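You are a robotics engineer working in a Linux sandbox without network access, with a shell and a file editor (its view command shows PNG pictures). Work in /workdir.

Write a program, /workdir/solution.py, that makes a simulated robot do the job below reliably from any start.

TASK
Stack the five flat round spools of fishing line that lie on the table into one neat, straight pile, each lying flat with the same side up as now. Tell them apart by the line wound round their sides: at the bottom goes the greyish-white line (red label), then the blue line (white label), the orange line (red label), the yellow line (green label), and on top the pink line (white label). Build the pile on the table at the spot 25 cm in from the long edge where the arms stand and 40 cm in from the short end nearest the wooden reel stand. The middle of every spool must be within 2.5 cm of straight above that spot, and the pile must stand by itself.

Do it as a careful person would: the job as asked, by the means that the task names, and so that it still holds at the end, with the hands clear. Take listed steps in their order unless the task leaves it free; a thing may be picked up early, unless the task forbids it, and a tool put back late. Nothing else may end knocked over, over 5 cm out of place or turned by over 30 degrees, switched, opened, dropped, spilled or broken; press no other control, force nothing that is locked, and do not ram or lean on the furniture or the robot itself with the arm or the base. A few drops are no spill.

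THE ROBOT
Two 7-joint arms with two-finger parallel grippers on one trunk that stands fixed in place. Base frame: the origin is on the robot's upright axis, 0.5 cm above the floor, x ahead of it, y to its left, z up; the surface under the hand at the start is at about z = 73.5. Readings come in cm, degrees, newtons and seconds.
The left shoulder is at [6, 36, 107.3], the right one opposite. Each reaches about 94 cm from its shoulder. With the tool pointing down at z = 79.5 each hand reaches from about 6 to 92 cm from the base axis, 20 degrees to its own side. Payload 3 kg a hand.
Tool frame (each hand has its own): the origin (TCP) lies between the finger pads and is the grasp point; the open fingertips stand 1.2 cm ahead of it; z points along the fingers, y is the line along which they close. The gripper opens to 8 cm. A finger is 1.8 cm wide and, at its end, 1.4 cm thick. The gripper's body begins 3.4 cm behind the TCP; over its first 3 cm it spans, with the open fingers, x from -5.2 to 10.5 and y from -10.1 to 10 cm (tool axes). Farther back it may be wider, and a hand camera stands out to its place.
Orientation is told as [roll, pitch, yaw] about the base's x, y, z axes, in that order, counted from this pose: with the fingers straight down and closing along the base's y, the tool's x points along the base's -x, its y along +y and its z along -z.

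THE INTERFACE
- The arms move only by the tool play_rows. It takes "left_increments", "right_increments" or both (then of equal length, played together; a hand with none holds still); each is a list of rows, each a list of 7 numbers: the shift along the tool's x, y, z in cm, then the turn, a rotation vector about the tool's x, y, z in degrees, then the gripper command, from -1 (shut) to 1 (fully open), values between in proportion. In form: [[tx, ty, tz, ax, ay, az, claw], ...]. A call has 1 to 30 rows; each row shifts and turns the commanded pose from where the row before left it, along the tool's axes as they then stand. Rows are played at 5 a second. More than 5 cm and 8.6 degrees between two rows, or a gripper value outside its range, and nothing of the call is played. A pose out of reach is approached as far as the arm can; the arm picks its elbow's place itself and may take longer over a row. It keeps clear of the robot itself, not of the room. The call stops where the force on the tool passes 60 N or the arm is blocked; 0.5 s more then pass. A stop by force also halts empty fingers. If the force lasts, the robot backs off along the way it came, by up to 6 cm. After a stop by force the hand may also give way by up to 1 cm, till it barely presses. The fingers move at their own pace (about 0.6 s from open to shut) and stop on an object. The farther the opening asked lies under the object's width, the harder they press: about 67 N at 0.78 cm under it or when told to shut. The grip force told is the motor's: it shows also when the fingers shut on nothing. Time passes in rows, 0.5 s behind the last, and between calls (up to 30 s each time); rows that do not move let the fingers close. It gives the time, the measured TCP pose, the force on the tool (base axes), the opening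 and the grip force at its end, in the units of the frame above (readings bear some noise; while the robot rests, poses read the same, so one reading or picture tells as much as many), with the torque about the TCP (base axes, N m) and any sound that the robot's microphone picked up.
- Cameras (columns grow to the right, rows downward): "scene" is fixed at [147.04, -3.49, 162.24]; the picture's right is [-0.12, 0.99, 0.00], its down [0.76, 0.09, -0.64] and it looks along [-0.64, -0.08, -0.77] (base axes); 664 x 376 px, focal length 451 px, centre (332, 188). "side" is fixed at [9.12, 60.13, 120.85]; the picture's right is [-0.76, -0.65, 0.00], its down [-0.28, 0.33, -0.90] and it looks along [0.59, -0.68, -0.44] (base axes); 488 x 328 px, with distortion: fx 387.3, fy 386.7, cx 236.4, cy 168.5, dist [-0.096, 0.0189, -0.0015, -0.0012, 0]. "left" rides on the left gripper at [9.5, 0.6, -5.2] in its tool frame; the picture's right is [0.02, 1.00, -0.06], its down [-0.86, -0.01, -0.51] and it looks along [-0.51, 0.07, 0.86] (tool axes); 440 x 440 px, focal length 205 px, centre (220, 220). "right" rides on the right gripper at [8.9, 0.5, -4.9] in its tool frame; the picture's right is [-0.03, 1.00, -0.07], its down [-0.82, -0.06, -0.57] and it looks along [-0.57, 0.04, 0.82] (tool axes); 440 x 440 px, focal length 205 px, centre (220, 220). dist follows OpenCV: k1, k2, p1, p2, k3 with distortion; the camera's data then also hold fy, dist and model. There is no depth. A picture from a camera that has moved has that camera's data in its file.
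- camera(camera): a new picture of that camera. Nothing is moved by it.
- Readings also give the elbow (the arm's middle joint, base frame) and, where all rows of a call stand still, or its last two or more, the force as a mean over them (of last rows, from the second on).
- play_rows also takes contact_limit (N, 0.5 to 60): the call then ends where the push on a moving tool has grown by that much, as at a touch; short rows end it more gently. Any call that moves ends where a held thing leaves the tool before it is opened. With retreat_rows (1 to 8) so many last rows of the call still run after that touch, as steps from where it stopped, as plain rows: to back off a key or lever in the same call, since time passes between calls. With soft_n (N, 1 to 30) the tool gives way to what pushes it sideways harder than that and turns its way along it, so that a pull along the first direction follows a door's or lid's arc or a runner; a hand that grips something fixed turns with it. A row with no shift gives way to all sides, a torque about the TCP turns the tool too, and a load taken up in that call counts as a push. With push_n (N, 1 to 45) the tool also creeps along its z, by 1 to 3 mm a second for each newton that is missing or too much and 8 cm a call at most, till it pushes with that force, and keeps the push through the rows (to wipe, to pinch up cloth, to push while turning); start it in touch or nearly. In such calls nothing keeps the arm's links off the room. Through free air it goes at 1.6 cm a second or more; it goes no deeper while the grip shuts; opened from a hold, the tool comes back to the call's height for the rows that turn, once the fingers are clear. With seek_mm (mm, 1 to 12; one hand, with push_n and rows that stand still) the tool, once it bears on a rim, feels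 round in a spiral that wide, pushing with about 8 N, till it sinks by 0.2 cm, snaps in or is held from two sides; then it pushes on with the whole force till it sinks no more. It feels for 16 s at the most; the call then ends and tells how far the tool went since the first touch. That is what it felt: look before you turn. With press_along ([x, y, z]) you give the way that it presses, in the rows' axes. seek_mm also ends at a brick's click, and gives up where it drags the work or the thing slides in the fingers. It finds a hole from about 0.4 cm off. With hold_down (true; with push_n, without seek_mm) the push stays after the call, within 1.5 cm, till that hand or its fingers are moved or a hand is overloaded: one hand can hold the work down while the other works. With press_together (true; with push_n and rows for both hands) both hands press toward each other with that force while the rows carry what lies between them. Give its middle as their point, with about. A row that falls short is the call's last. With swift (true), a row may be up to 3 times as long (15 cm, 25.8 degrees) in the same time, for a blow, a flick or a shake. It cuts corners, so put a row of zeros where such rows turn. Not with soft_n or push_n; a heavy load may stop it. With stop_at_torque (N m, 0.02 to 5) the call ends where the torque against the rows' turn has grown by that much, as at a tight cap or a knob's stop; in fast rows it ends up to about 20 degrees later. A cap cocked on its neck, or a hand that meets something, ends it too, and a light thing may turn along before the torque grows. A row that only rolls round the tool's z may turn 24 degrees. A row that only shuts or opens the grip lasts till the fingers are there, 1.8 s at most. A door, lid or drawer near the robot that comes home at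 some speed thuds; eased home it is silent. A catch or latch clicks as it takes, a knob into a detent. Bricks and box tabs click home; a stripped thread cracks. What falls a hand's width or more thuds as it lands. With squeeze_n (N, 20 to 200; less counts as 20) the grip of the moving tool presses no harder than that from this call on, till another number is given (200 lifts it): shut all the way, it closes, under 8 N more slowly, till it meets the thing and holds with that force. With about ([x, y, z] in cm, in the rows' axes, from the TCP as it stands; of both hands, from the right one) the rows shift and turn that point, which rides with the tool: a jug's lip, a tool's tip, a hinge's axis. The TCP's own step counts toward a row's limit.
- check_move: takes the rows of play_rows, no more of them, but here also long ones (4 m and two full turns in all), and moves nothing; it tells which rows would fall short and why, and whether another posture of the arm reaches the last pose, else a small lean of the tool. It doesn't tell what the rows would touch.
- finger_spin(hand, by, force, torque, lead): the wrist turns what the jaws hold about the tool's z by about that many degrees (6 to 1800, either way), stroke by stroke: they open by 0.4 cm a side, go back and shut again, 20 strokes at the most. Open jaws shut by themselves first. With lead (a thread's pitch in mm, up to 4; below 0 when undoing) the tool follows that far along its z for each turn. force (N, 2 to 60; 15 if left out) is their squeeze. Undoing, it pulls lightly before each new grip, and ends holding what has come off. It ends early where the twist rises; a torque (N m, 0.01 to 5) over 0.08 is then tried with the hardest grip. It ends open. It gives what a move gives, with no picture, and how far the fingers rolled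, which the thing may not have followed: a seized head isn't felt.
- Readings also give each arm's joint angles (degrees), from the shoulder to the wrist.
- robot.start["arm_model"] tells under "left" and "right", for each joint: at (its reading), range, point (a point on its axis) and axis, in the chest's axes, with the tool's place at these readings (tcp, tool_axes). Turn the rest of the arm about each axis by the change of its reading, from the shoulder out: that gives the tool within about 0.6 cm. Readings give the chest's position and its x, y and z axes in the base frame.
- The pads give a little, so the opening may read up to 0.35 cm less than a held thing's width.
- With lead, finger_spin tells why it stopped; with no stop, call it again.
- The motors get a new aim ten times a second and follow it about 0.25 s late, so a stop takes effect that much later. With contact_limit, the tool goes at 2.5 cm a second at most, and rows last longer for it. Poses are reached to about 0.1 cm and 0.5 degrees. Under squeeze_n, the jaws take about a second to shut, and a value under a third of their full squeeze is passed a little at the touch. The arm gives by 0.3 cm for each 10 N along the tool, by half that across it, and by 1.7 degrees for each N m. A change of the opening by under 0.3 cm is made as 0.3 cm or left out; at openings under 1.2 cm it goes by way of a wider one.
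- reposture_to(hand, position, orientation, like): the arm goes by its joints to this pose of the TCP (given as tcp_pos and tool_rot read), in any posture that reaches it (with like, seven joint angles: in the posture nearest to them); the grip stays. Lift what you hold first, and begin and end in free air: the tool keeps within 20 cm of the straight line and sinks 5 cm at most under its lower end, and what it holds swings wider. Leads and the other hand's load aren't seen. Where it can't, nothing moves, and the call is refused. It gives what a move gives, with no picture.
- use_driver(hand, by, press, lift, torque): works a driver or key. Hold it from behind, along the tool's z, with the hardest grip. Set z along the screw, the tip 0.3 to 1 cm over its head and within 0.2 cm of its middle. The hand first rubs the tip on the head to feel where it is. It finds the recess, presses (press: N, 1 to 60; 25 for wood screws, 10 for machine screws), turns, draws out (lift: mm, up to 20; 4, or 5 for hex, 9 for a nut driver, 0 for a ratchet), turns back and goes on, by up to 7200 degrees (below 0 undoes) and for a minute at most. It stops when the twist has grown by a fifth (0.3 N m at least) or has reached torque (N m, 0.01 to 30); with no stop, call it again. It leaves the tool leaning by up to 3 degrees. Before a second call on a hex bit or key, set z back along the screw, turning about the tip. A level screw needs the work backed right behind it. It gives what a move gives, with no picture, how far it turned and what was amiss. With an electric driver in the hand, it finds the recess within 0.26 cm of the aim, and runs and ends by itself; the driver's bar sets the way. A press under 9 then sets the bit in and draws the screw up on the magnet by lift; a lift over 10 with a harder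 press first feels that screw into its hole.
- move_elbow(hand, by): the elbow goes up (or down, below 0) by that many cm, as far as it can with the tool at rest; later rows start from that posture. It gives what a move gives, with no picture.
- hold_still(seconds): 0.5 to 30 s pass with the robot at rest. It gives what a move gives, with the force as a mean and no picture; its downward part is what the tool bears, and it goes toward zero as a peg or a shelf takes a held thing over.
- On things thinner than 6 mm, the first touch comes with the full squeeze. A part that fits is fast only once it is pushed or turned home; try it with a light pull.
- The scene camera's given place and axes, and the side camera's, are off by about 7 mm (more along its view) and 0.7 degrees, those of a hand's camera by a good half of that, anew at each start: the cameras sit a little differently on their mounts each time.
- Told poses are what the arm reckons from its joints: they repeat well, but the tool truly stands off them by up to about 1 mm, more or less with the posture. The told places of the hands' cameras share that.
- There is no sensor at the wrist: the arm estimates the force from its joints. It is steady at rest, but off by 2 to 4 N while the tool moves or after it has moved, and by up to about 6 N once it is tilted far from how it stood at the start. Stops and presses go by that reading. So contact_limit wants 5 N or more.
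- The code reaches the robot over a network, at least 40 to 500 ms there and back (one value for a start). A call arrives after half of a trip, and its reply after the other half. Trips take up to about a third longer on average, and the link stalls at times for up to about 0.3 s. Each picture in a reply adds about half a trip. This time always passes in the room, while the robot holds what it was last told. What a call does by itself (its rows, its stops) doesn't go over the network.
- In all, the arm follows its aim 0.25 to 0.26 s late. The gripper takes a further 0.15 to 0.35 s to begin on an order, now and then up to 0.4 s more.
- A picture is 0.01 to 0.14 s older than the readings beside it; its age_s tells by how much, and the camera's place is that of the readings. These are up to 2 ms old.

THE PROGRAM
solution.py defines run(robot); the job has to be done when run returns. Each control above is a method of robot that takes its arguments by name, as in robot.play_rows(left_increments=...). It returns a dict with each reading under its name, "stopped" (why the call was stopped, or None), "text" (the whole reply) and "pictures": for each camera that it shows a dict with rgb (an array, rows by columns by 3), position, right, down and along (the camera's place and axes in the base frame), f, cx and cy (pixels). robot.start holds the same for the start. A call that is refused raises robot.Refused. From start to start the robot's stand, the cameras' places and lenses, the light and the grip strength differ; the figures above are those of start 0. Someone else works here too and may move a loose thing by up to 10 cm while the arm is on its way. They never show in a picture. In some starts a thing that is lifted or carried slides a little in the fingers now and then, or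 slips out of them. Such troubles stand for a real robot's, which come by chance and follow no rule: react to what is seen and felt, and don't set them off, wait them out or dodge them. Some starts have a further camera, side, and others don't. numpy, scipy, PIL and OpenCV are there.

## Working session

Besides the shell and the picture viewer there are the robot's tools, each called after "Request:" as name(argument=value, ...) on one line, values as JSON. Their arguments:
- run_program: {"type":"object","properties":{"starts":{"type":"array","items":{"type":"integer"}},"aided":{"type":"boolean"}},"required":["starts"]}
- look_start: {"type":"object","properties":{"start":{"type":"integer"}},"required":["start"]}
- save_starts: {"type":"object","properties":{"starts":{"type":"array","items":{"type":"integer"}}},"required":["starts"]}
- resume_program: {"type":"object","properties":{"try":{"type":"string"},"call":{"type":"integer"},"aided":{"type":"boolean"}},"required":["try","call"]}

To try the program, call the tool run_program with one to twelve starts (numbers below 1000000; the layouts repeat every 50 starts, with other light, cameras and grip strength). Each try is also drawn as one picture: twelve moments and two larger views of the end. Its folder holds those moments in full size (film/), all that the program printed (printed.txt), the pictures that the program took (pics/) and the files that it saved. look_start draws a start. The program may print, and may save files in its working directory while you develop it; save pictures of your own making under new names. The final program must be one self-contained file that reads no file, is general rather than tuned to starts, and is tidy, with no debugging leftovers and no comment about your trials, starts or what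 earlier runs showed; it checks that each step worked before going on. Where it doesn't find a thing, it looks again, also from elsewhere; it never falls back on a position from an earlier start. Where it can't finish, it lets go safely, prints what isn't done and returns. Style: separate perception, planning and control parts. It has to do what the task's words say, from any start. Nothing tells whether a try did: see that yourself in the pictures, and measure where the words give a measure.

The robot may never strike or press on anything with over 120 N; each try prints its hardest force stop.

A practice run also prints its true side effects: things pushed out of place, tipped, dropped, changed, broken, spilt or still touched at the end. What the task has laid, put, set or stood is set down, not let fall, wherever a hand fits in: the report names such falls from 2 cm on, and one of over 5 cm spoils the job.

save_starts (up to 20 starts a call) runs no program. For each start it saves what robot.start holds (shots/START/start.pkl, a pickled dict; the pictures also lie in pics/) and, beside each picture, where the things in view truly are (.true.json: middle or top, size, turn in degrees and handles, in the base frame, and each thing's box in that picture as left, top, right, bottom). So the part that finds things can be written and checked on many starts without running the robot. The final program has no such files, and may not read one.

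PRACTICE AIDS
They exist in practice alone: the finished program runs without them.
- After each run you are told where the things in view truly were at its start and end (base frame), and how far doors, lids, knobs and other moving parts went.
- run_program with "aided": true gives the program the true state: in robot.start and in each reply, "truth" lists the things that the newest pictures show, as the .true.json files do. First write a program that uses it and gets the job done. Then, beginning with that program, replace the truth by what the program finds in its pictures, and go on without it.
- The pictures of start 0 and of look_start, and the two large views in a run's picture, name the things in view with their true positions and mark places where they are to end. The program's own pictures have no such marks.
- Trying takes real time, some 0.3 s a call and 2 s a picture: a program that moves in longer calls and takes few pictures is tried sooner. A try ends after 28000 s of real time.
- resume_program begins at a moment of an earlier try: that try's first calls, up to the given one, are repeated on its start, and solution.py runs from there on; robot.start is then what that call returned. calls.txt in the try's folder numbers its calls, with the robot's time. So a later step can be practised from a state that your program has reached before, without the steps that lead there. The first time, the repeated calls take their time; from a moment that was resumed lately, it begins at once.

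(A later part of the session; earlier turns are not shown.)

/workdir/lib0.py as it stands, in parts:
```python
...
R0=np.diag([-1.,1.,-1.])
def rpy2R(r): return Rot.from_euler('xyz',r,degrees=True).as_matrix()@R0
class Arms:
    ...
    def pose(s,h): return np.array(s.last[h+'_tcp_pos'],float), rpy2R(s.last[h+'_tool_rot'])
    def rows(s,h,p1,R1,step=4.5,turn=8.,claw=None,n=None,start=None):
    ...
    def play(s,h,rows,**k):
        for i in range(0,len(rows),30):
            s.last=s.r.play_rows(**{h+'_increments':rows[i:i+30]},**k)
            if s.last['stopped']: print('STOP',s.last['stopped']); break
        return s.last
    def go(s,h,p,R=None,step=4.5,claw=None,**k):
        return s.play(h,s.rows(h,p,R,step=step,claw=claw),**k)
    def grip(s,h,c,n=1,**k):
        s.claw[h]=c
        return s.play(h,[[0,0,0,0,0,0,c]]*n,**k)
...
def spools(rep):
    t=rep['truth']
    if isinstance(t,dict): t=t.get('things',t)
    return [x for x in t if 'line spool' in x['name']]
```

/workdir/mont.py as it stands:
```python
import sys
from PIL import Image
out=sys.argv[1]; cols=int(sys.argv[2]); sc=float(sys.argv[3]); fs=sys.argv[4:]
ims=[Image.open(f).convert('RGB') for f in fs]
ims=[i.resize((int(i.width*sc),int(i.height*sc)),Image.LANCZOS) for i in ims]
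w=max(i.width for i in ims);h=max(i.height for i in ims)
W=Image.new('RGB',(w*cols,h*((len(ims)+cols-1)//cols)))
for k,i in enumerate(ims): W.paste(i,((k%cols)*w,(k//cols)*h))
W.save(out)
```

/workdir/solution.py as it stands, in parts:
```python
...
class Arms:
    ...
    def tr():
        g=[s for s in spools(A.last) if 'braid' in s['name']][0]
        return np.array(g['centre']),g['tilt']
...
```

Request:
run_program(starts=[1,2,3,4], aided=true)

```text
start 1: the program ran to its end; ended at 85 s after 57 calls; force stops 0; side effects: none; picture: runs/006_start1/film.png
truly, at the start (base frame, cm): mono line spool middle [55.4, 17.7, 74.7], turned -76.0 degrees; right table end top [76.4, -0.4, 73.5], turned -91.0 degrees; mono line spool middle [55.7, 30.3, 74.7], turned -109.0 degrees; mono line spool middle [69.9, 21.3, 74.7], turned -98.0 degrees; braid line spool middle [51.3, -15.7, 74.7], turned -83.0 degrees; mono line spool middle [67.1, -15.2, 74.7], turned -72.0 degrees; lid middle [80.1, 36.4, 88.1], turned -178.0 degrees; penetrating oil can middle [80.1, 36.4, 81.2], turned -178.0 degrees; take-up spool middle [69.8, 56.9, 81.9], turned -21.0 degrees; tackle box latch middle [75.6, -19.9, 76.5], turned to -0.0 degrees (shut 0.0, open 80.0); line guide middle [78.7, 60.1, 83.6], slid to 0.0 (shut -5.0, open 3.6); fishing float middle [79.6, -29.6, 75.4], turned -91.0 degrees; tackle box lid middle [84.5, -19.8, 77.7], turned to -0.0 degrees (shut 0.0, open 115.0); small sinker middle [78.9, -12.0, 74.5], turned 6.0 degrees; fishing float middle [84.3, -27.3, 75.4], turned -91.0 degrees; small sinker middle [82.5, -12.0, 74.5], turned 0.0 degrees
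truly, at the end (base frame, cm): mono line spool middle [55.4, 17.7, 74.7], turned -76.0 degrees; right table end top [76.4, -0.4, 73.5], turned -91.0 degrees; mono line spool middle [55.7, 30.3, 74.7], turned -109.0 degrees; mono line spool middle [69.9, 21.3, 74.7], turned -98.0 degrees; braid line spool middle [53.5, -15.8, 74.7], turned -91.0 degrees; mono line spool middle [67.1, -15.2, 74.7], turned -72.0 degrees; lid middle [80.1, 36.4, 88.1], turned -178.0 degrees; penetrating oil can middle [80.1, 36.4, 81.2], turned -178.0 degrees; tackle box latch middle [75.6, -19.9, 76.5], turned to -0.0 degrees (shut 0.0, open 80.0); take-up spool middle [69.8, 56.9, 81.9], turned -21.0 degrees; small sinker middle [78.9, -12.0, 74.5], turned 6.0 degrees; big sinker middle [76.7, 0.2, 74.3], turned -94.0 degrees; line guide middle [78.7, 60.1, 83.6], slid to 0.0 (shut -5.0, open 3.6); fishing float middle [79.6, -29.6, 75.4], turned -91.0 degrees; big sinker middle [75.7, 4.1, 74.3], turned -88.0 degrees; small sinker middle [82.5, -12.0, 74.5], turned 0.0 degrees
truly, parts that move: tackle box latch turns from 0 (shut) to 80 (open) degrees: -0 at the start, -0 to -0 on the way, -0 at the end; line guide slides from -50 (shut) to 36 (open) mm: 0 at the start, 0 to 0 on the way, 0 at the end; tackle box lid turns from 0 (shut) to 115 (open) degrees: -0 at the start, -0 to -0 on the way, -0 at the end

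start 2: the program ran to its end; ended at 86 s after 57 calls; force stops 0; side effects: none; picture: runs/006_start2/film.png
truly, at the start (base frame, cm): mono line spool middle [65.0, 19.3, 75.6], turned -80.0 degrees; right table end top [84.7, 2.8, 74.4], turned -87.0 degrees; mono line spool middle [63.3, 31.6, 75.6], turned -104.0 degrees; mono line spool middle [74.4, 24.5, 75.6], turned -93.0 degrees; braid line spool middle [60.8, -15.0, 75.6], turned -103.0 degrees; mono line spool middle [75.7, -12.9, 75.6], turned -107.0 degrees; tackle box latch middle [86.3, -14.7, 77.4], turned to -0.0 degrees (shut 0.0, open 80.0); lid middle [57.6, 52.6, 95.4], turned -173.0 degrees; water bottle middle [57.6, 52.6, 85.0], turned -173.0 degrees; fishing float middle [88.7, -24.9, 76.3], turned -100.0 degrees; small sinker middle [90.7, -7.5, 75.4], turned -4.0 degrees; big sinker middle [85.0, 3.3, 75.2], turned -92.0 degrees; tackle box lid middle [95.0, -16.1, 78.6], turned to -0.0 degrees (shut 0.0, open 115.0); lid middle [81.1, 39.3, 90.1], turned -39.0 degrees; big sinker middle [83.8, 7.2, 75.2], turned -86.0 degrees; fishing float middle [93.7, -23.4, 76.3], turned -100.0 degrees
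truly, at the end (base frame, cm): mono line spool middle [65.0, 19.3, 75.6], turned -80.0 degrees; right table end top [84.7, 2.8, 74.4], turned -87.0 degrees; mono line spool middle [63.3, 31.6, 75.6], turned -104.0 degrees; mono line spool middle [74.4, 24.5, 75.6], turned -93.0 degrees; braid line spool middle [61.5, -15.0, 75.6], turned -103.0 degrees; mono line spool middle [75.7, -12.9, 75.6], turned -107.0 degrees; lid middle [57.6, 52.6, 95.4], turned -173.0 degrees; tackle box latch middle [86.3, -14.7, 77.4], turned to -0.0 degrees (shut 0.0, open 80.0); water bottle middle [57.6, 52.6, 85.0], turned -173.0 degrees; fishing float middle [88.7, -24.9, 76.3], turned -100.0 degrees; big sinker middle [85.0, 3.3, 75.2], turned -92.0 degrees; lid middle [81.1, 39.3, 90.1], turned -39.0 degrees; small sinker middle [90.7, -7.5, 75.4], turned -4.0 degrees; big sinker middle [83.8, 7.2, 75.2], turned -86.0 degrees; penetrating oil can middle [81.1, 39.3, 82.7], turned -39.0 degrees; fishing float middle [93.7, -23.4, 76.3], turned -100.0 degrees
truly, parts that move: tackle box latch turns from 0 (shut) to 80 (open) degrees: -0 at the start, -0 to -0 on the way, -0 at the end; tackle box lid turns from 0 (shut) to 115 (open) degrees: -0 at the start, -0 to -0 on the way, -0 at the end

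start 3: the program ran to its end; ended at 97 s after 57 calls; force stops 0; side effects: none; picture: runs/006_start3/film.png
truly, at the start (base frame, cm): mono line spool middle [60.6, 4.4, 75.3], turned -103.0 degrees; right table end top [79.7, -13.6, 74.1], turned -94.0 degrees; mono line spool middle [60.5, 18.7, 75.3], turned -77.0 degrees; mono line spool middle [72.7, 9.6, 75.3], turned -109.0 degrees; braid line spool middle [53.5, -27.1, 75.3], turned -105.0 degrees; mono line spool middle [69.3, -28.0, 75.3], turned -95.0 degrees; lid middle [49.8, 29.6, 95.1], turned -2.0 degrees; water bottle middle [49.8, 29.6, 84.8], turned -2.0 degrees; take-up spool middle [76.2, 44.0, 82.5], turned -24.0 degrees; lid middle [86.1, 0.3, 89.1], turned -168.0 degrees; line guide middle [85.3, 46.7, 84.3], slid to 0.0 (shut -5.0, open 3.6); tackle box latch middle [78.1, -33.0, 77.2], turned to -0.0 degrees (shut 0.0, open 80.0); penetrating oil can middle [86.1, 0.3, 82.0], turned -168.0 degrees; small sinker middle [81.6, -25.5, 75.2], turned 3.0 degrees; shoe lock screw middle [93.2, 37.8, 77.9], turned to 0.0 degrees (shut 0.0, open 180.0); big sinker middle [80.1, -13.1, 75.0], turned -98.0 degrees
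truly, at the end (base frame, cm): mono line spool middle [60.6, 4.4, 75.3], turned -103.0 degrees; right table end top [79.7, -13.6, 74.1], turned -94.0 degrees; mono line spool middle [60.5, 18.7, 75.3], turned -77.0 degrees; mono line spool middle [72.7, 9.6, 75.3], turned -109.0 degrees; braid line spool middle [54.4, -27.1, 75.3], turned -104.0 degrees; mono line spool middle [69.3, -28.0, 75.3], turned -95.0 degrees; lid middle [49.8, 29.6, 95.1], turned -2.0 degrees; water bottle middle [49.8, 29.6, 84.8], turned -2.0 degrees; take-up spool middle [76.2, 44.0, 82.5], turned -24.0 degrees; small sinker middle [81.6, -25.5, 75.2], turned 3.0 degrees; big sinker middle [80.1, -13.1, 75.0], turned -98.0 degrees; lid middle [86.1, 0.3, 89.1], turned -168.0 degrees; line guide middle [85.3, 46.7, 84.3], slid to 0.0 (shut -5.0, open 3.6); big sinker middle [79.3, -9.1, 75.0], turned -92.0 degrees; fishing float middle [81.5, -42.7, 76.0], turned -94.0 degrees; small sinker middle [85.1, -25.7, 75.2], turned -2.0 degrees
truly, parts that move: line guide slides from -50 (shut) to 36 (open) mm: 0 at the start, 0 to 0 on the way, 0 at the end; tackle box latch turns from 0 (shut) to 80 (open) degrees: -0 at the start, -0 to -0 on the way, -0 at the end; shoe lock screw turns from 0 (shut) to 180 (open) degrees: 0 at the start, 0 to 0 on the way, 0 at the end

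start 4: the program ran to its end; ended at 87 s after 57 calls; force stops 0; side effects: none; picture: runs/006_start4/film.png
truly, at the start (base frame, cm): mono line spool middle [58.7, 21.2, 74.3], turned -78.0 degrees; right table end top [78.9, 4.9, 73.1], turned -86.0 degrees; mono line spool middle [55.7, 35.0, 74.3], turned -87.0 degrees; mono line spool middle [70.3, 26.6, 74.3], turned -75.0 degrees; braid line spool middle [55.7, -13.2, 74.3], turned -76.0 degrees; mono line spool middle [69.1, -11.2, 74.3], turned -77.0 degrees; tackle box latch middle [75.7, -14.9, 76.2], turned to -0.0 degrees (shut 0.0, open 80.0); tackle box lid middle [84.6, -15.3, 77.4], turned to -0.0 degrees (shut 0.0, open 115.0); small sinker middle [79.4, -7.2, 74.2], turned 3.0 degrees; fishing float middle [79.2, -24.9, 75.0], turned -94.0 degrees; small sinker middle [83.0, -7.4, 74.2], turned -3.0 degrees; tackle box middle [84.7, -15.5, 75.1], turned -94.0 degrees; fishing float middle [84.0, -22.9, 75.0], turned -94.0 degrees; small sinker middle [86.7, -7.7, 74.2], turned 4.0 degrees; big sinker middle [79.2, 5.5, 74.0], turned -88.0 degrees; fishing float middle [88.5, -25.5, 75.0], turned -94.0 degrees
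truly, at the end (base frame, cm): mono line spool middle [58.7, 21.2, 74.3], turned -78.0 degrees; right table end top [78.9, 4.9, 73.1], turned -86.0 degrees; mono line spool middle [55.7, 35.0, 74.3], turned -87.0 degrees; mono line spool middle [70.3, 26.6, 74.3], turned -75.0 degrees; braid line spool middle [56.3, -13.1, 74.3], turned -73.0 degrees; mono line spool middle [69.1, -11.2, 74.3], turned -77.0 degrees; tackle box latch middle [75.7, -14.9, 76.2], turned to -0.0 degrees (shut 0.0, open 80.0); small sinker middle [79.4, -7.2, 74.2], turned 3.0 degrees; fishing float middle [79.2, -24.9, 75.0], turned -94.0 degrees; small sinker middle [83.0, -7.4, 74.2], turned -3.0 degrees; tackle box lid middle [84.6, -15.3, 77.4], turned to -0.0 degrees (shut 0.0, open 115.0); tackle box middle [84.7, -15.5, 75.1], turned -94.0 degrees; fishing float middle [84.0, -22.9, 75.0], turned -94.0 degrees; big sinker middle [79.2, 5.5, 74.0], turned -88.0 degrees; big sinker middle [77.9, 9.4, 74.0], turned -83.0 degrees; small sinker middle [86.7, -7.7, 74.2], turned 4.0 degrees
truly, parts that move: tackle box latch turns from 0 (shut) to 80 (open) degrees: -0 at the start, -0 to -0 on the way, -0 at the end; tackle box lid turns from 0 (shut) to 115 (open) degrees: -0 at the start, -0 to -0 on the way, -0 at the end
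```

```bash
cd /workdir; for d in $(ls -d runs/* | tail -4); do echo $d; cat $d/log.txt; done
```

```text
runs/006_start1
2.6 20 off 2.73 2.73 (7.92, 17.9) lift [0.1 0.1 1.2] 0 hold [0. 0. 0.] 0 7.92
2.6 60 off 2.78 2.78 (7.92, 33.4) lift [0.  0.  1.4] 0 hold [-0.1  0.   0.1] 0 7.89
3.5 20 off 3.5 3.5 (6.99, 20.0) lift [ 0.1 -0.1  1.2] 1 hold [0. 0. 0.] 1 6.99
3.8 20 off 3.82 4.62 (4.99, 0.0) lift [0.2 0.  0. ] 0 hold [0. 0. 0.] 0 4.7
4.1 20 off 4.06 4.66 (4.99, 0.0) lift [0.1 0.  0. ] 0 hold [0. 0. 0.] 0 4.7
runs/006_start2
2.6 20 off 2.69 2.69 (7.93, 17.0) lift [0.  0.1 1.4] 1 hold [0. 0. 0.] 1 7.93
2.6 60 off 2.67 2.67 (7.88, 44.9) lift [0.1 0.  1.4] 0 hold [0. 0. 0.] 0 7.88
3.5 20 off 3.45 3.55 (6.94, 17.5) lift [0.  0.  1.4] 0 hold [0. 0. 0.] 0 6.94
3.8 20 off 3.78 3.78 (6.6, 17.4) lift [0.  0.  1.4] 0 hold [0. 0. 0.] 0 6.6
4.1 20 off 4.13 4.53 (4.81, 0.2) lift [0.1 0.1 0. ] 0 hold [0. 0. 0.] 0 4.81
runs/006_start3
2.6 20 off 2.74 2.74 (7.94, 21.3) lift [0.  0.1 1.5] 0 hold [0. 0. 0.] 0 7.94
2.6 60 off 2.7 2.7 (7.94, 36.0) lift [-0.1  0.   1.5] 0 hold [0. 0. 0.] 0 7.92
3.5 20 off 3.57 3.57 (6.9, 17.7) lift [0.1 0.1 1.5] 0 hold [ 0.   0.  -0.1] 0 6.9
3.8 20 off 3.78 3.78 (6.66, 17.4) lift [0.  0.  1.4] 1 hold [0. 0. 0.] 1 6.66
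4.1 20 off 4.11 4.51 (4.94, 0.1) lift [0. 0. 0.] 0 hold [0. 0. 0.] 0 4.94
runs/006_start4
2.6 20 off 2.66 2.66 (7.94, 20.0) lift [-0.1  0.   1.3] 0 hold [0. 0. 0.] 0 7.94
2.6 60 off 2.73 2.63 (7.91, 43.0) lift [0.1 0.1 1.4] 1 hold [0. 0. 0.] 1 7.91
3.5 20 off 3.53 3.53 (6.97, 16.8) lift [ 0.  -0.1  1.4] 0 hold [0. 0. 0.] 0 6.95
3.8 20 off 3.83 3.93 (6.53, 16.6) lift [0.  0.2 1.4] 0 hold [0. 0. 0.] 0 6.53
4.1 20 off 4.1 4.5 (4.81, 0.1) lift [0. 0. 0.] 0 hold [0. 0. 0.] 0 4.81
```

```bash
cd /workdir
cat > tr.py <<'E'
import json,glob,pickle,numpy as np
def truth(s):
    th={}
    for f in sorted(glob.glob(f'/workdir/shots/{s}/pics/*.true.json'),key=lambda f:'scene' not in f):
        for t in json.load(open(f))['things']:
            th[(t['name'],tuple(t.get('centre',t.get('top'))))]=t
    return list(th.values())
def start(s): return pickle.load(open(f'/workdir/shots/{s}/start.pkl','rb'))
def frame(th):
    tb=[t for t in th if t['name']=='right table end'][0]
    a=np.radians(tb['yaw']+90); ex=np.array([np.cos(a),np.sin(a)]); ey=np.array([-ex[1],ex[0]])
    return np.array(tb['top']),ex,ey
E
python3 - <<'E'
from tr import *
import collections
D=collections.defaultdict(list)
P=[]
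for s in range(50):
    th=truth(s); o,ex,ey=frame(th); st=start(s)
    P.append(st['left_tcp_pos']+st['right_tcp_pos']+st['left_tool_rot']+st['right_tool_rot']+[st['pictures']['left']['f'],st['pictures']['right']['f'],st['pictures']['scene']['f']])
    sp=[t for t in th if 'line spool' in t['name']]
    for t in th:
        if 'centre' in t:
            d=np.array(t['centre'])-o
            ds=[np.hypot(*(np.array(t['centre'])-q['centre'])[:2]) for q in sp]
            D[t['name']].append((s,round(d[:2]@ex),round(d[:2]@ey),round(t.get('foot_top_z',[0,0])[1]-o[2],1),round(min(ds),1),int(np.argmin(ds))))
np.set_printoptions(suppress=True,linewidth=200)
for k,v in D.items():
    a=np.array(v); print(k,len(v),a[:,1:5].min(0),a[:,1:5].max(0))
for k in ['water bottle','penetrating oil can']:
    print(k,[tuple(map(float,x)) for x in sorted(D[k],key=lambda x:x[4])[:14]])
P=np.array(P);print(P.min(0),P.max(0))
th=truth(0);o,ex,ey=frame(th);d=np.array([67.7,-5.1])-o[:2];print('goal',d@ex,d@ey)
print(set(k for s in range(60) for c,p in start(s)['pictures'].items() for k in [(c,p['rgb'].shape,p.get('model'))]))
E
python3 mont.py pics/a.png 5 0.6 $(for i in $(seq 12 49); do echo shots/$i/pics/000_scene.png; done)
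```

```text
mono line spool 200 [-21.  -17.    2.3   0. ] [-7.  32.   2.4  0. ]
braid line spool 50 [-26.  -18.    2.3   0. ] [-23.  -14.    2.4   0. ]
tackle box latch 50 [ -5.  -23.  -74.9   7. ] [  1.  -15.  -73.1  12.4]
small sinker 96 [  0.  -16.    2.5   9.8] [ 13.  -10.    2.9  24. ]
lid 55 [-35.  -32.   16.3  13.2] [13.  55.  21.7 25.1]
big sinker 45 [-1.   0.   2.7 17.8] [ 0.   5.   3.1 20.9]
tackle box lid 36 [  4.  -23.  -74.9  15.8] [  9.  -19.  -73.1  20.3]
fishing float 64 [ -4.  -32.    3.3  12.7] [  8.  -25.    3.6  24.1]
penetrating oil can 26 [-35.  -32.   15.   15.6] [11.  49.  17.3 24.9]
take-up spool 32 [-8.  57.  11.7 28.1] [-7.  57.  11.8 30.6]
line guide 13 [  1.   60.  -74.8  36.2] [  2.   61.  -73.2  38.1]
water bottle 22 [-33.  -32.   21.2  13.2] [13.  55.  21.3 25.1]
shoe lock screw 5 [ 10.   52.  -74.4  34.2] [ 11.   52.  -73.2  35.4]
tackle box 23 [  4.  -23.    3.7  16.2] [  9.  -19.    4.   20.3]
motor shaft 5 [ -6.   62.  -74.5  33.4] [ -5.   62.  -73.2  35. ]
counter wheel 3 [ 12.   53.  -74.4  36.7] [ 13.   54.  -73.8  38.2]
counter shoe 1 [ 11.   54.  -74.2  38.4] [ 11.   54.  -74.2  38.4]
lead line 2 [ -4.   56.  -74.4  29.5] [ -4.   56.  -74.   31.1]
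running line 1 [  6.   54.  -74.4  34. ] [  6.   54.  -74.4  34. ]
water bottle [(16.0, 4.0, 26.0, 21.3, 13.2, 2.0), (3.0, -33.0, 41.0, 21.3, 15.3, 1.0), (21.0, 1.0, 35.0, 21.3, 16.3, 2.0), (9.0, -29.0, -31.0, 21.2, 17.0, 3.0), (11.0, -13.0, 45.0, 21.3, 17.1, 1.0), (13.0, -32.0, 45.0, 21.3, 17.2, 1.0), (10.0, -30.0, -32.0, 21.3, 17.3, 3.0), (26.0, -30.0, -32.0, 21.3, 17.7, 3.0), (20.0, -6.0, 41.0, 21.3, 17.8, 2.0), (42.0, -17.0, 50.0, 21.3, 18.1, 1.0), (30.0, 6.0, 35.0, 21.3, 18.6, 2.0), (25.0, 8.0, 29.0, 21.3, 18.7, 2.0), (12.0, -31.0, 46.0, 21.3, 18.8, 1.0), (33.0, 13.0, 23.0, 21.3, 19.7, 2.0)]
penetrating oil can [(27.0, -14.0, -32.0, 15.3, 15.6, 4.0), (8.0, -7.0, 42.0, 15.7, 15.8, 1.0), (24.0, -33.0, -29.0, 15.3, 15.9, 3.0), (3.0, 5.0, 14.0, 15.8, 16.3, 2.0), (33.0, -23.0, 48.0, 16.3, 16.5, 1.0), (37.0, 6.0, 13.0, 16.8, 17.3, 2.0), (19.0, -2.0, 38.0, 16.5, 17.7, 2.0), (0.0, 10.0, 28.0, 15.4, 17.8, 2.0), (14.0, -26.0, 48.0, 16.2, 17.8, 1.0), (35.0, -2.0, 40.0, 16.5, 17.9, 2.0), (1.0, 3.0, 37.0, 15.4, 18.2, 2.0), (15.0, -27.0, 47.0, 17.2, 18.4, 1.0), (47.0, -4.0, 41.0, 17.3, 18.4, 1.0), (41.0, -19.0, 49.0, 15.4, 18.7, 1.0)]
[ 44.22  13.63  93.48  46.19 -33.44  94.    -0.1   -0.1   -0.1   -0.1   -0.2   -0.2  186.5  186.9  298.9 ] [ 64.75  43.86 105.3   67.38  -5.72 104.68   0.1    0.1    0.2    0.1    0.1    0.1  236.2  234.8  516.5 ]
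goal -15.026120745323384 2.0163569492929447
{('scene', (376, 664, 3), None), ('side', (328, 488, 3), 'radial'), ('right', (440, 440, 3), None), ('left', (440, 440, 3), None)}
```

View /workdir/pics/a.png

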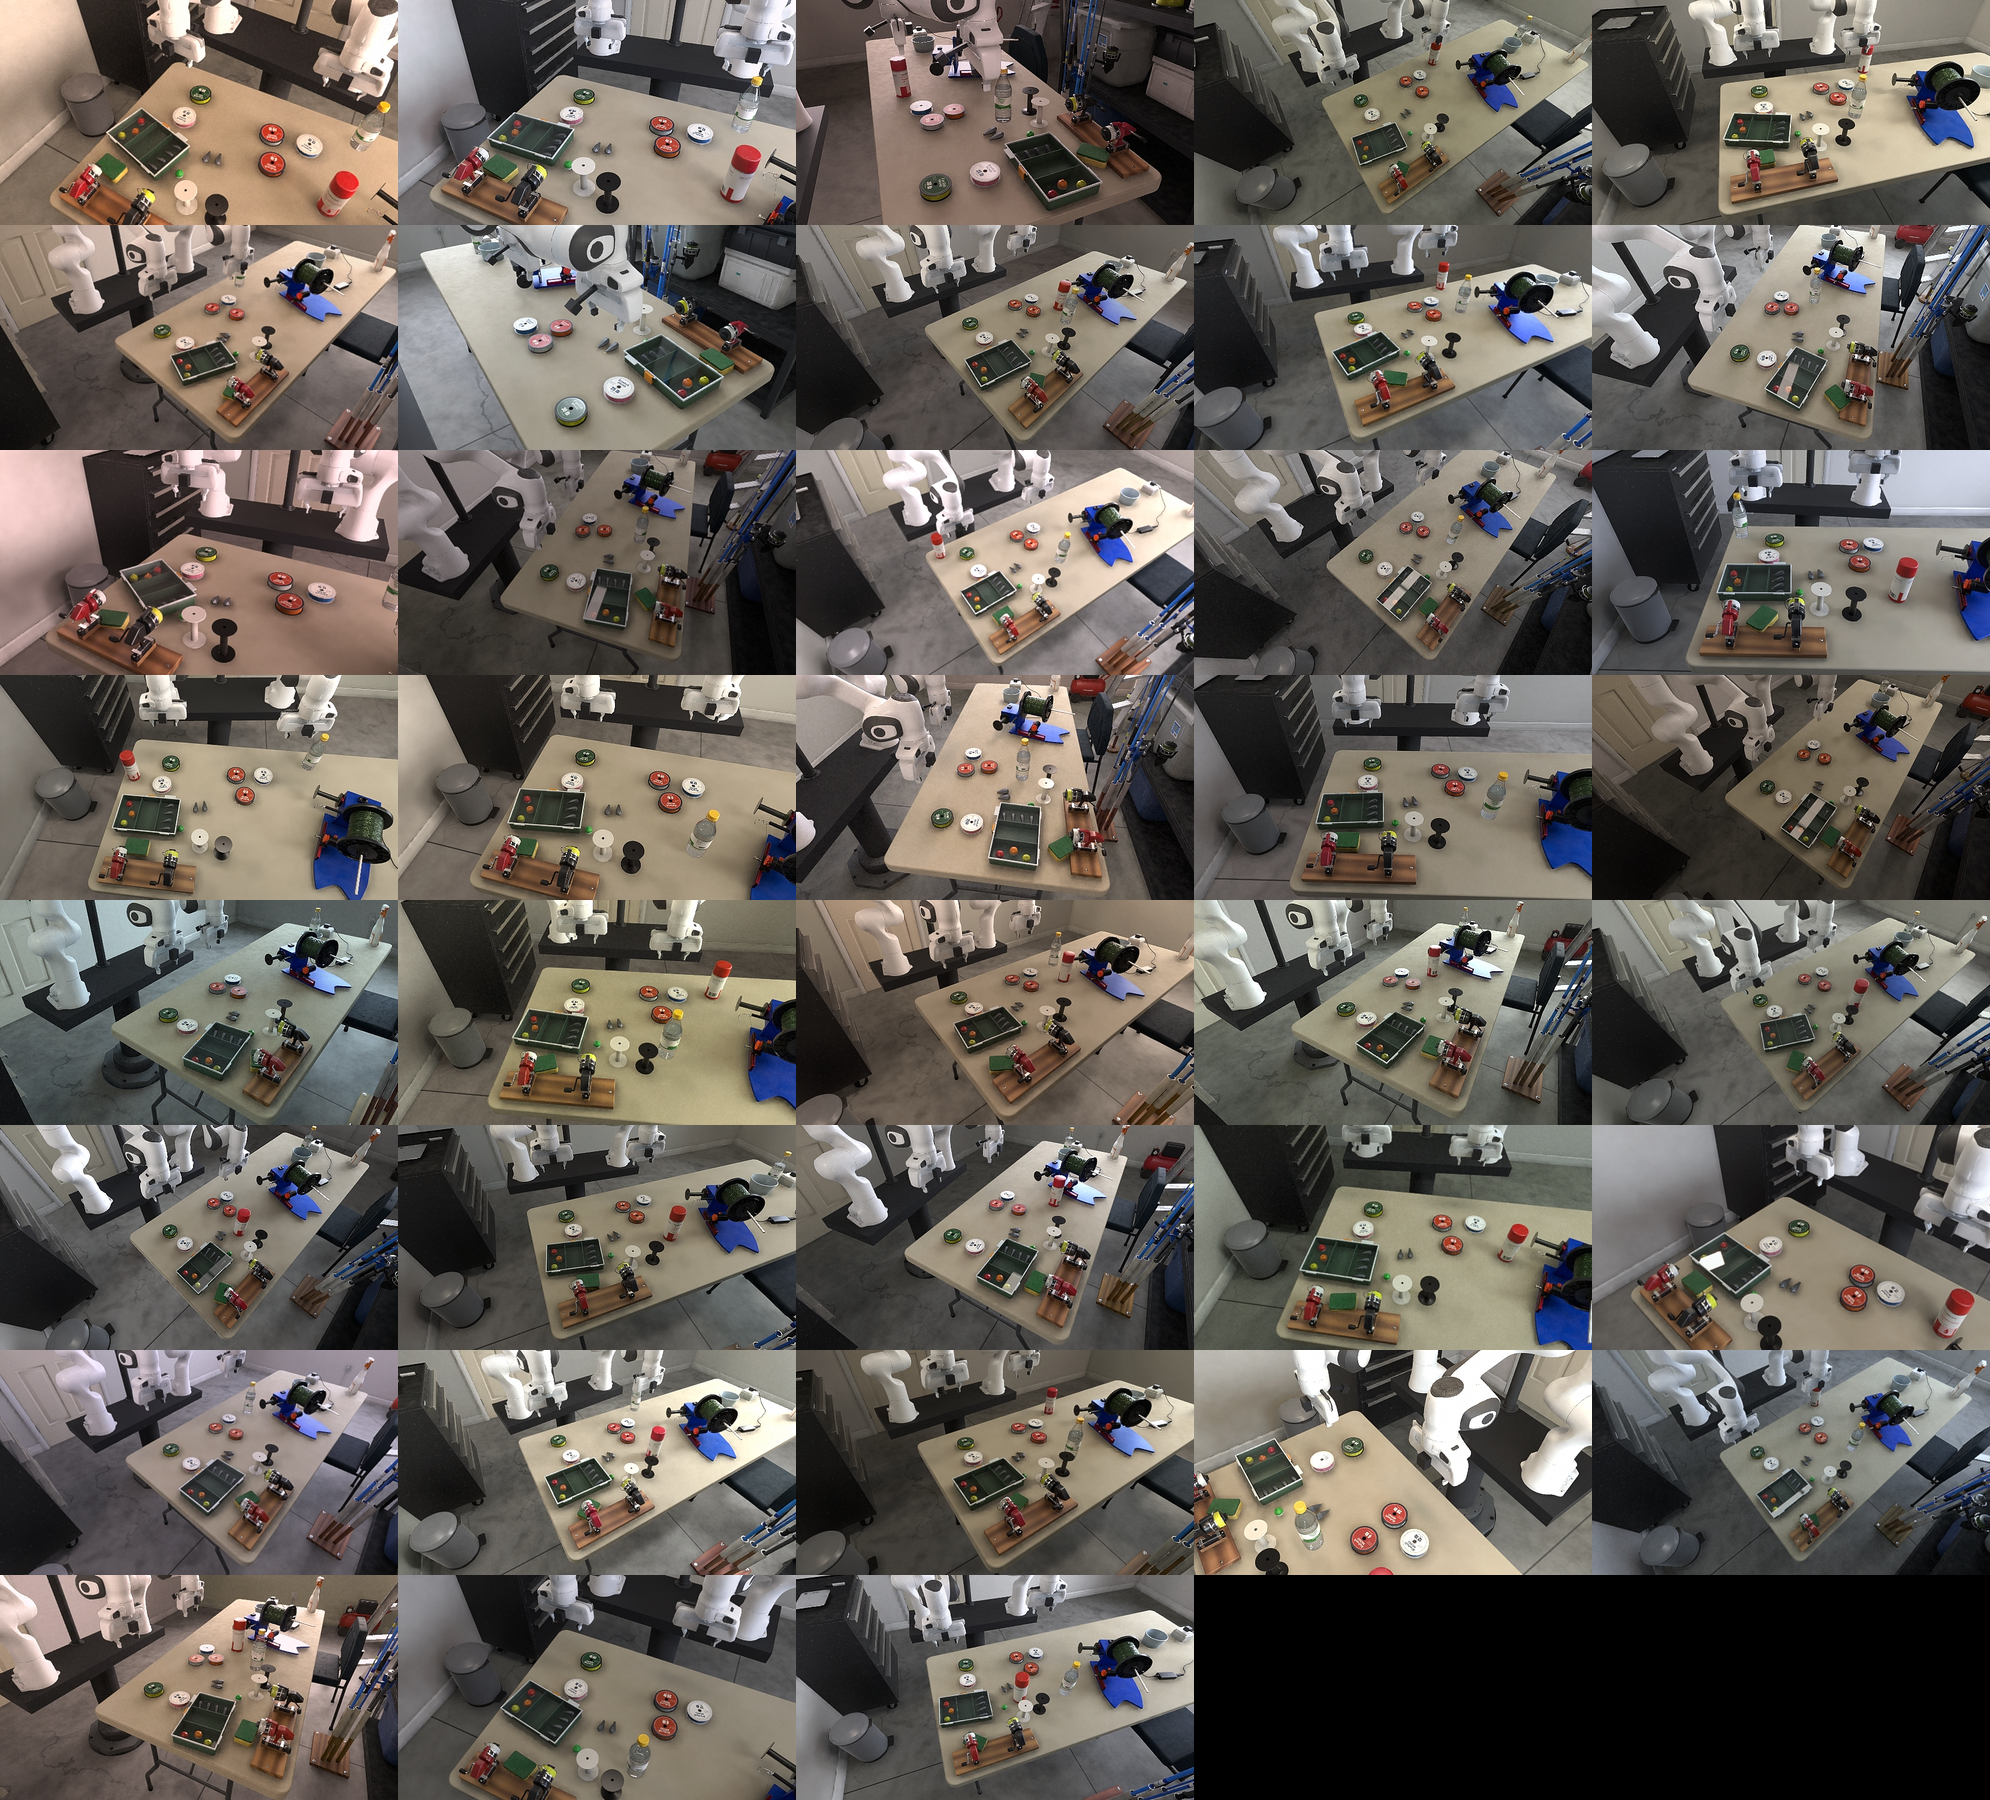

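```bash
cd /workdir
cat lib0.py > solution.py; cat >> solution.py <<'E'
import pickle
def Ry(y): return rpy2R([0,0,y])
def run(robot):
    A=Arms(robot); rec=[]; log=open('log.txt','w')
    def P(*a): print(*a,file=log); log.flush()
    known={}
    def look(h,tag):
        r=robot.camera(camera=h)
        rec.append(dict(tag=tag,hand=h,pic=r['pictures'][h],state={k:v for k,v in A.last.items() if k not in('pictures','truth','text')},truth=r['truth']))
        return r
    def both(pl,pr,yl=0,yr=0):
        n=max(len(A.rows('left',pl,Ry(yl))),len(A.rows('right',pr,Ry(yr))))
        A.last=robot.play_rows(left_increments=A.rows('left',pl,Ry(yl),n=n),right_increments=A.rows('right',pr,Ry(yr),n=n))
        if A.last['stopped']: P('STOP',A.last['stopped'])
    th=robot.start['truth']
    tb=[t for t in th if t['name']=='right table end'][0]
    a=np.radians(tb['yaw']+90); ex=np.array([np.cos(a),np.sin(a)]); ey=np.array([-ex[1],ex[0]])
    zt=tb['top'][2]; goal=np.array(tb['top'][:2])-15*ex+2*ey
    sp=[np.array(s['centre']) for s in spools(robot.start)]
    try:
        l=A.pose('left')[0]; r=A.pose('right')[0]
        both([l[0],l[1],108],[r[0],r[1],108])
        for pl,pr,yl,yr in [([72,30,114],[72,-22,114],-40,40),([45,16,118],[45,-16,118],0,0),([44,44,118],[44,-44,118],0,0)]:
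            both(pl,pr,yl,yr); look('left','survey'); look('right','survey')
            P('survey',A.last['left_tcp_pos'],A.last['left_joint angles'],A.last['right_tcp_pos'],A.last['right_joint angles'])
        def near(rep,c):
            s=min(spools(rep),key=lambda s:np.linalg.norm(np.array(s['centre'])-c)); return np.array(s['centre']),s['tilt']
        k=0;tries=0
        while k<5 and tries<9:
            tries+=1
            h='left' if k<3 else 'right'; yaw=[20,0,0,0,0][k]; R=Ry(yaw); u=-R[:2,0]
            if k==3 and A.pose('left')[0][1]<40: A.go('left',[44,44,112],R0)
            c=sp[k]
            A.go(h,[*(c[:2]-5*u),zt+18],R,claw=1); c,t=near(look(h,f'high{k}'),c)
            for _ in range(3):
                A.go(h,[*(c[:2]-4.6*u),zt+6],R); c1,t=near(look(h,f'low{k}'),c)
                d=np.linalg.norm(c1-c); c=c1
                if d<0.4: break
            P('spool',k,'moved',np.round(c-sp[k],1),'tilt',t)
            if t>5: break
            A.go(h,[*(c[:2]-4.6*u),zt+1.6],R,step=1.5)
            A.go(h,[*(c[:2]-2.4*u),zt+1.6],R,step=0.5)
            A.grip(h,0.7,n=1,squeeze_n=30); o=A.last[h+'_opening'],A.last[h+'_grip_force']
            top=zt+1.6+max(2.4*k+1.2,3.5); p=A.pose(h)[0]; lost=False
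            for nm,q,RR,st in [('lift',[p[0],p[1],top],R,1.5),('carry',[*(goal-2.7*np.array([1,0])),top],R0,2.5)]:
                A.go(h,q,RR,step=st); txt=A.last['text']
                rp=look(h,f'{nm}{k}'); pp,Rn=A.pose(h); c,t=near(rp,pp-2.7*Rn[:,0])
                P('  ',nm,A.last['t'],o,A.last[h+'_opening'],A.last[h+'_grip_force'],np.round(Rn.T@(c-pp),1),t,A.last['stopped'],[x for x in txt.split('\n') if 'sound' in x or 'heard' in x])
                if A.last[h+'_grip_force']<5: lost=True; break
            if lost:
                A.last=robot.hold_still(seconds=2); look('scene','lost'); P('LOST at',np.round(pp-[0,0,zt],1),[(s['centre'],s['tilt']) for s in spools(A.last)])
                sp[k]=near(A.last,c)[0]; A.go(h,[pp[0],pp[1],zt+18],None,claw=1); continue
            A.go(h,[*(goal-2.7*np.array([1,0])),zt+1.6+2.4*k+0.6],R0,step=1)
            A.go(h,[*(goal-2.7*np.array([1,0])),zt+1.6+2.4*k-0.6],R0,step=0.12,contact_limit=5)
            pp=A.pose(h)[0]; P('   down',A.last['t'],round(pp[2]-zt-1.6-2.4*k,2),A.last[h+'_force'],A.last[h+'_opening'],A.last[h+'_grip_force'])
            A.grip(h,1); A.go(h,pp-[2,0,-0.2],R0,step=1); A.go(h,[pp[0]-4,pp[1],pp[2]+7],R0)
            c,t=near(look(h,f'pile{k}'),np.array([*goal,zt+2.4*k+1.2])); P('   placed',np.round(c-[*goal,zt],1),t)
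            A.go(h,[pp[0]-4,pp[1],zt+20],R0)
            k+=1
    finally:
        pickle.dump(dict(rec=rec,goal=goal,zt=zt,ex=ex,ey=ey,start={k:v for k,v in robot.start.items()}),open('rec.pkl','wb'))
E
sed -i "s/if s.last\['stopped'\]: print('STOP',s.last\['stopped'\]); break/if s.last['stopped']: break/" solution.py
```

```text
(no output)
```

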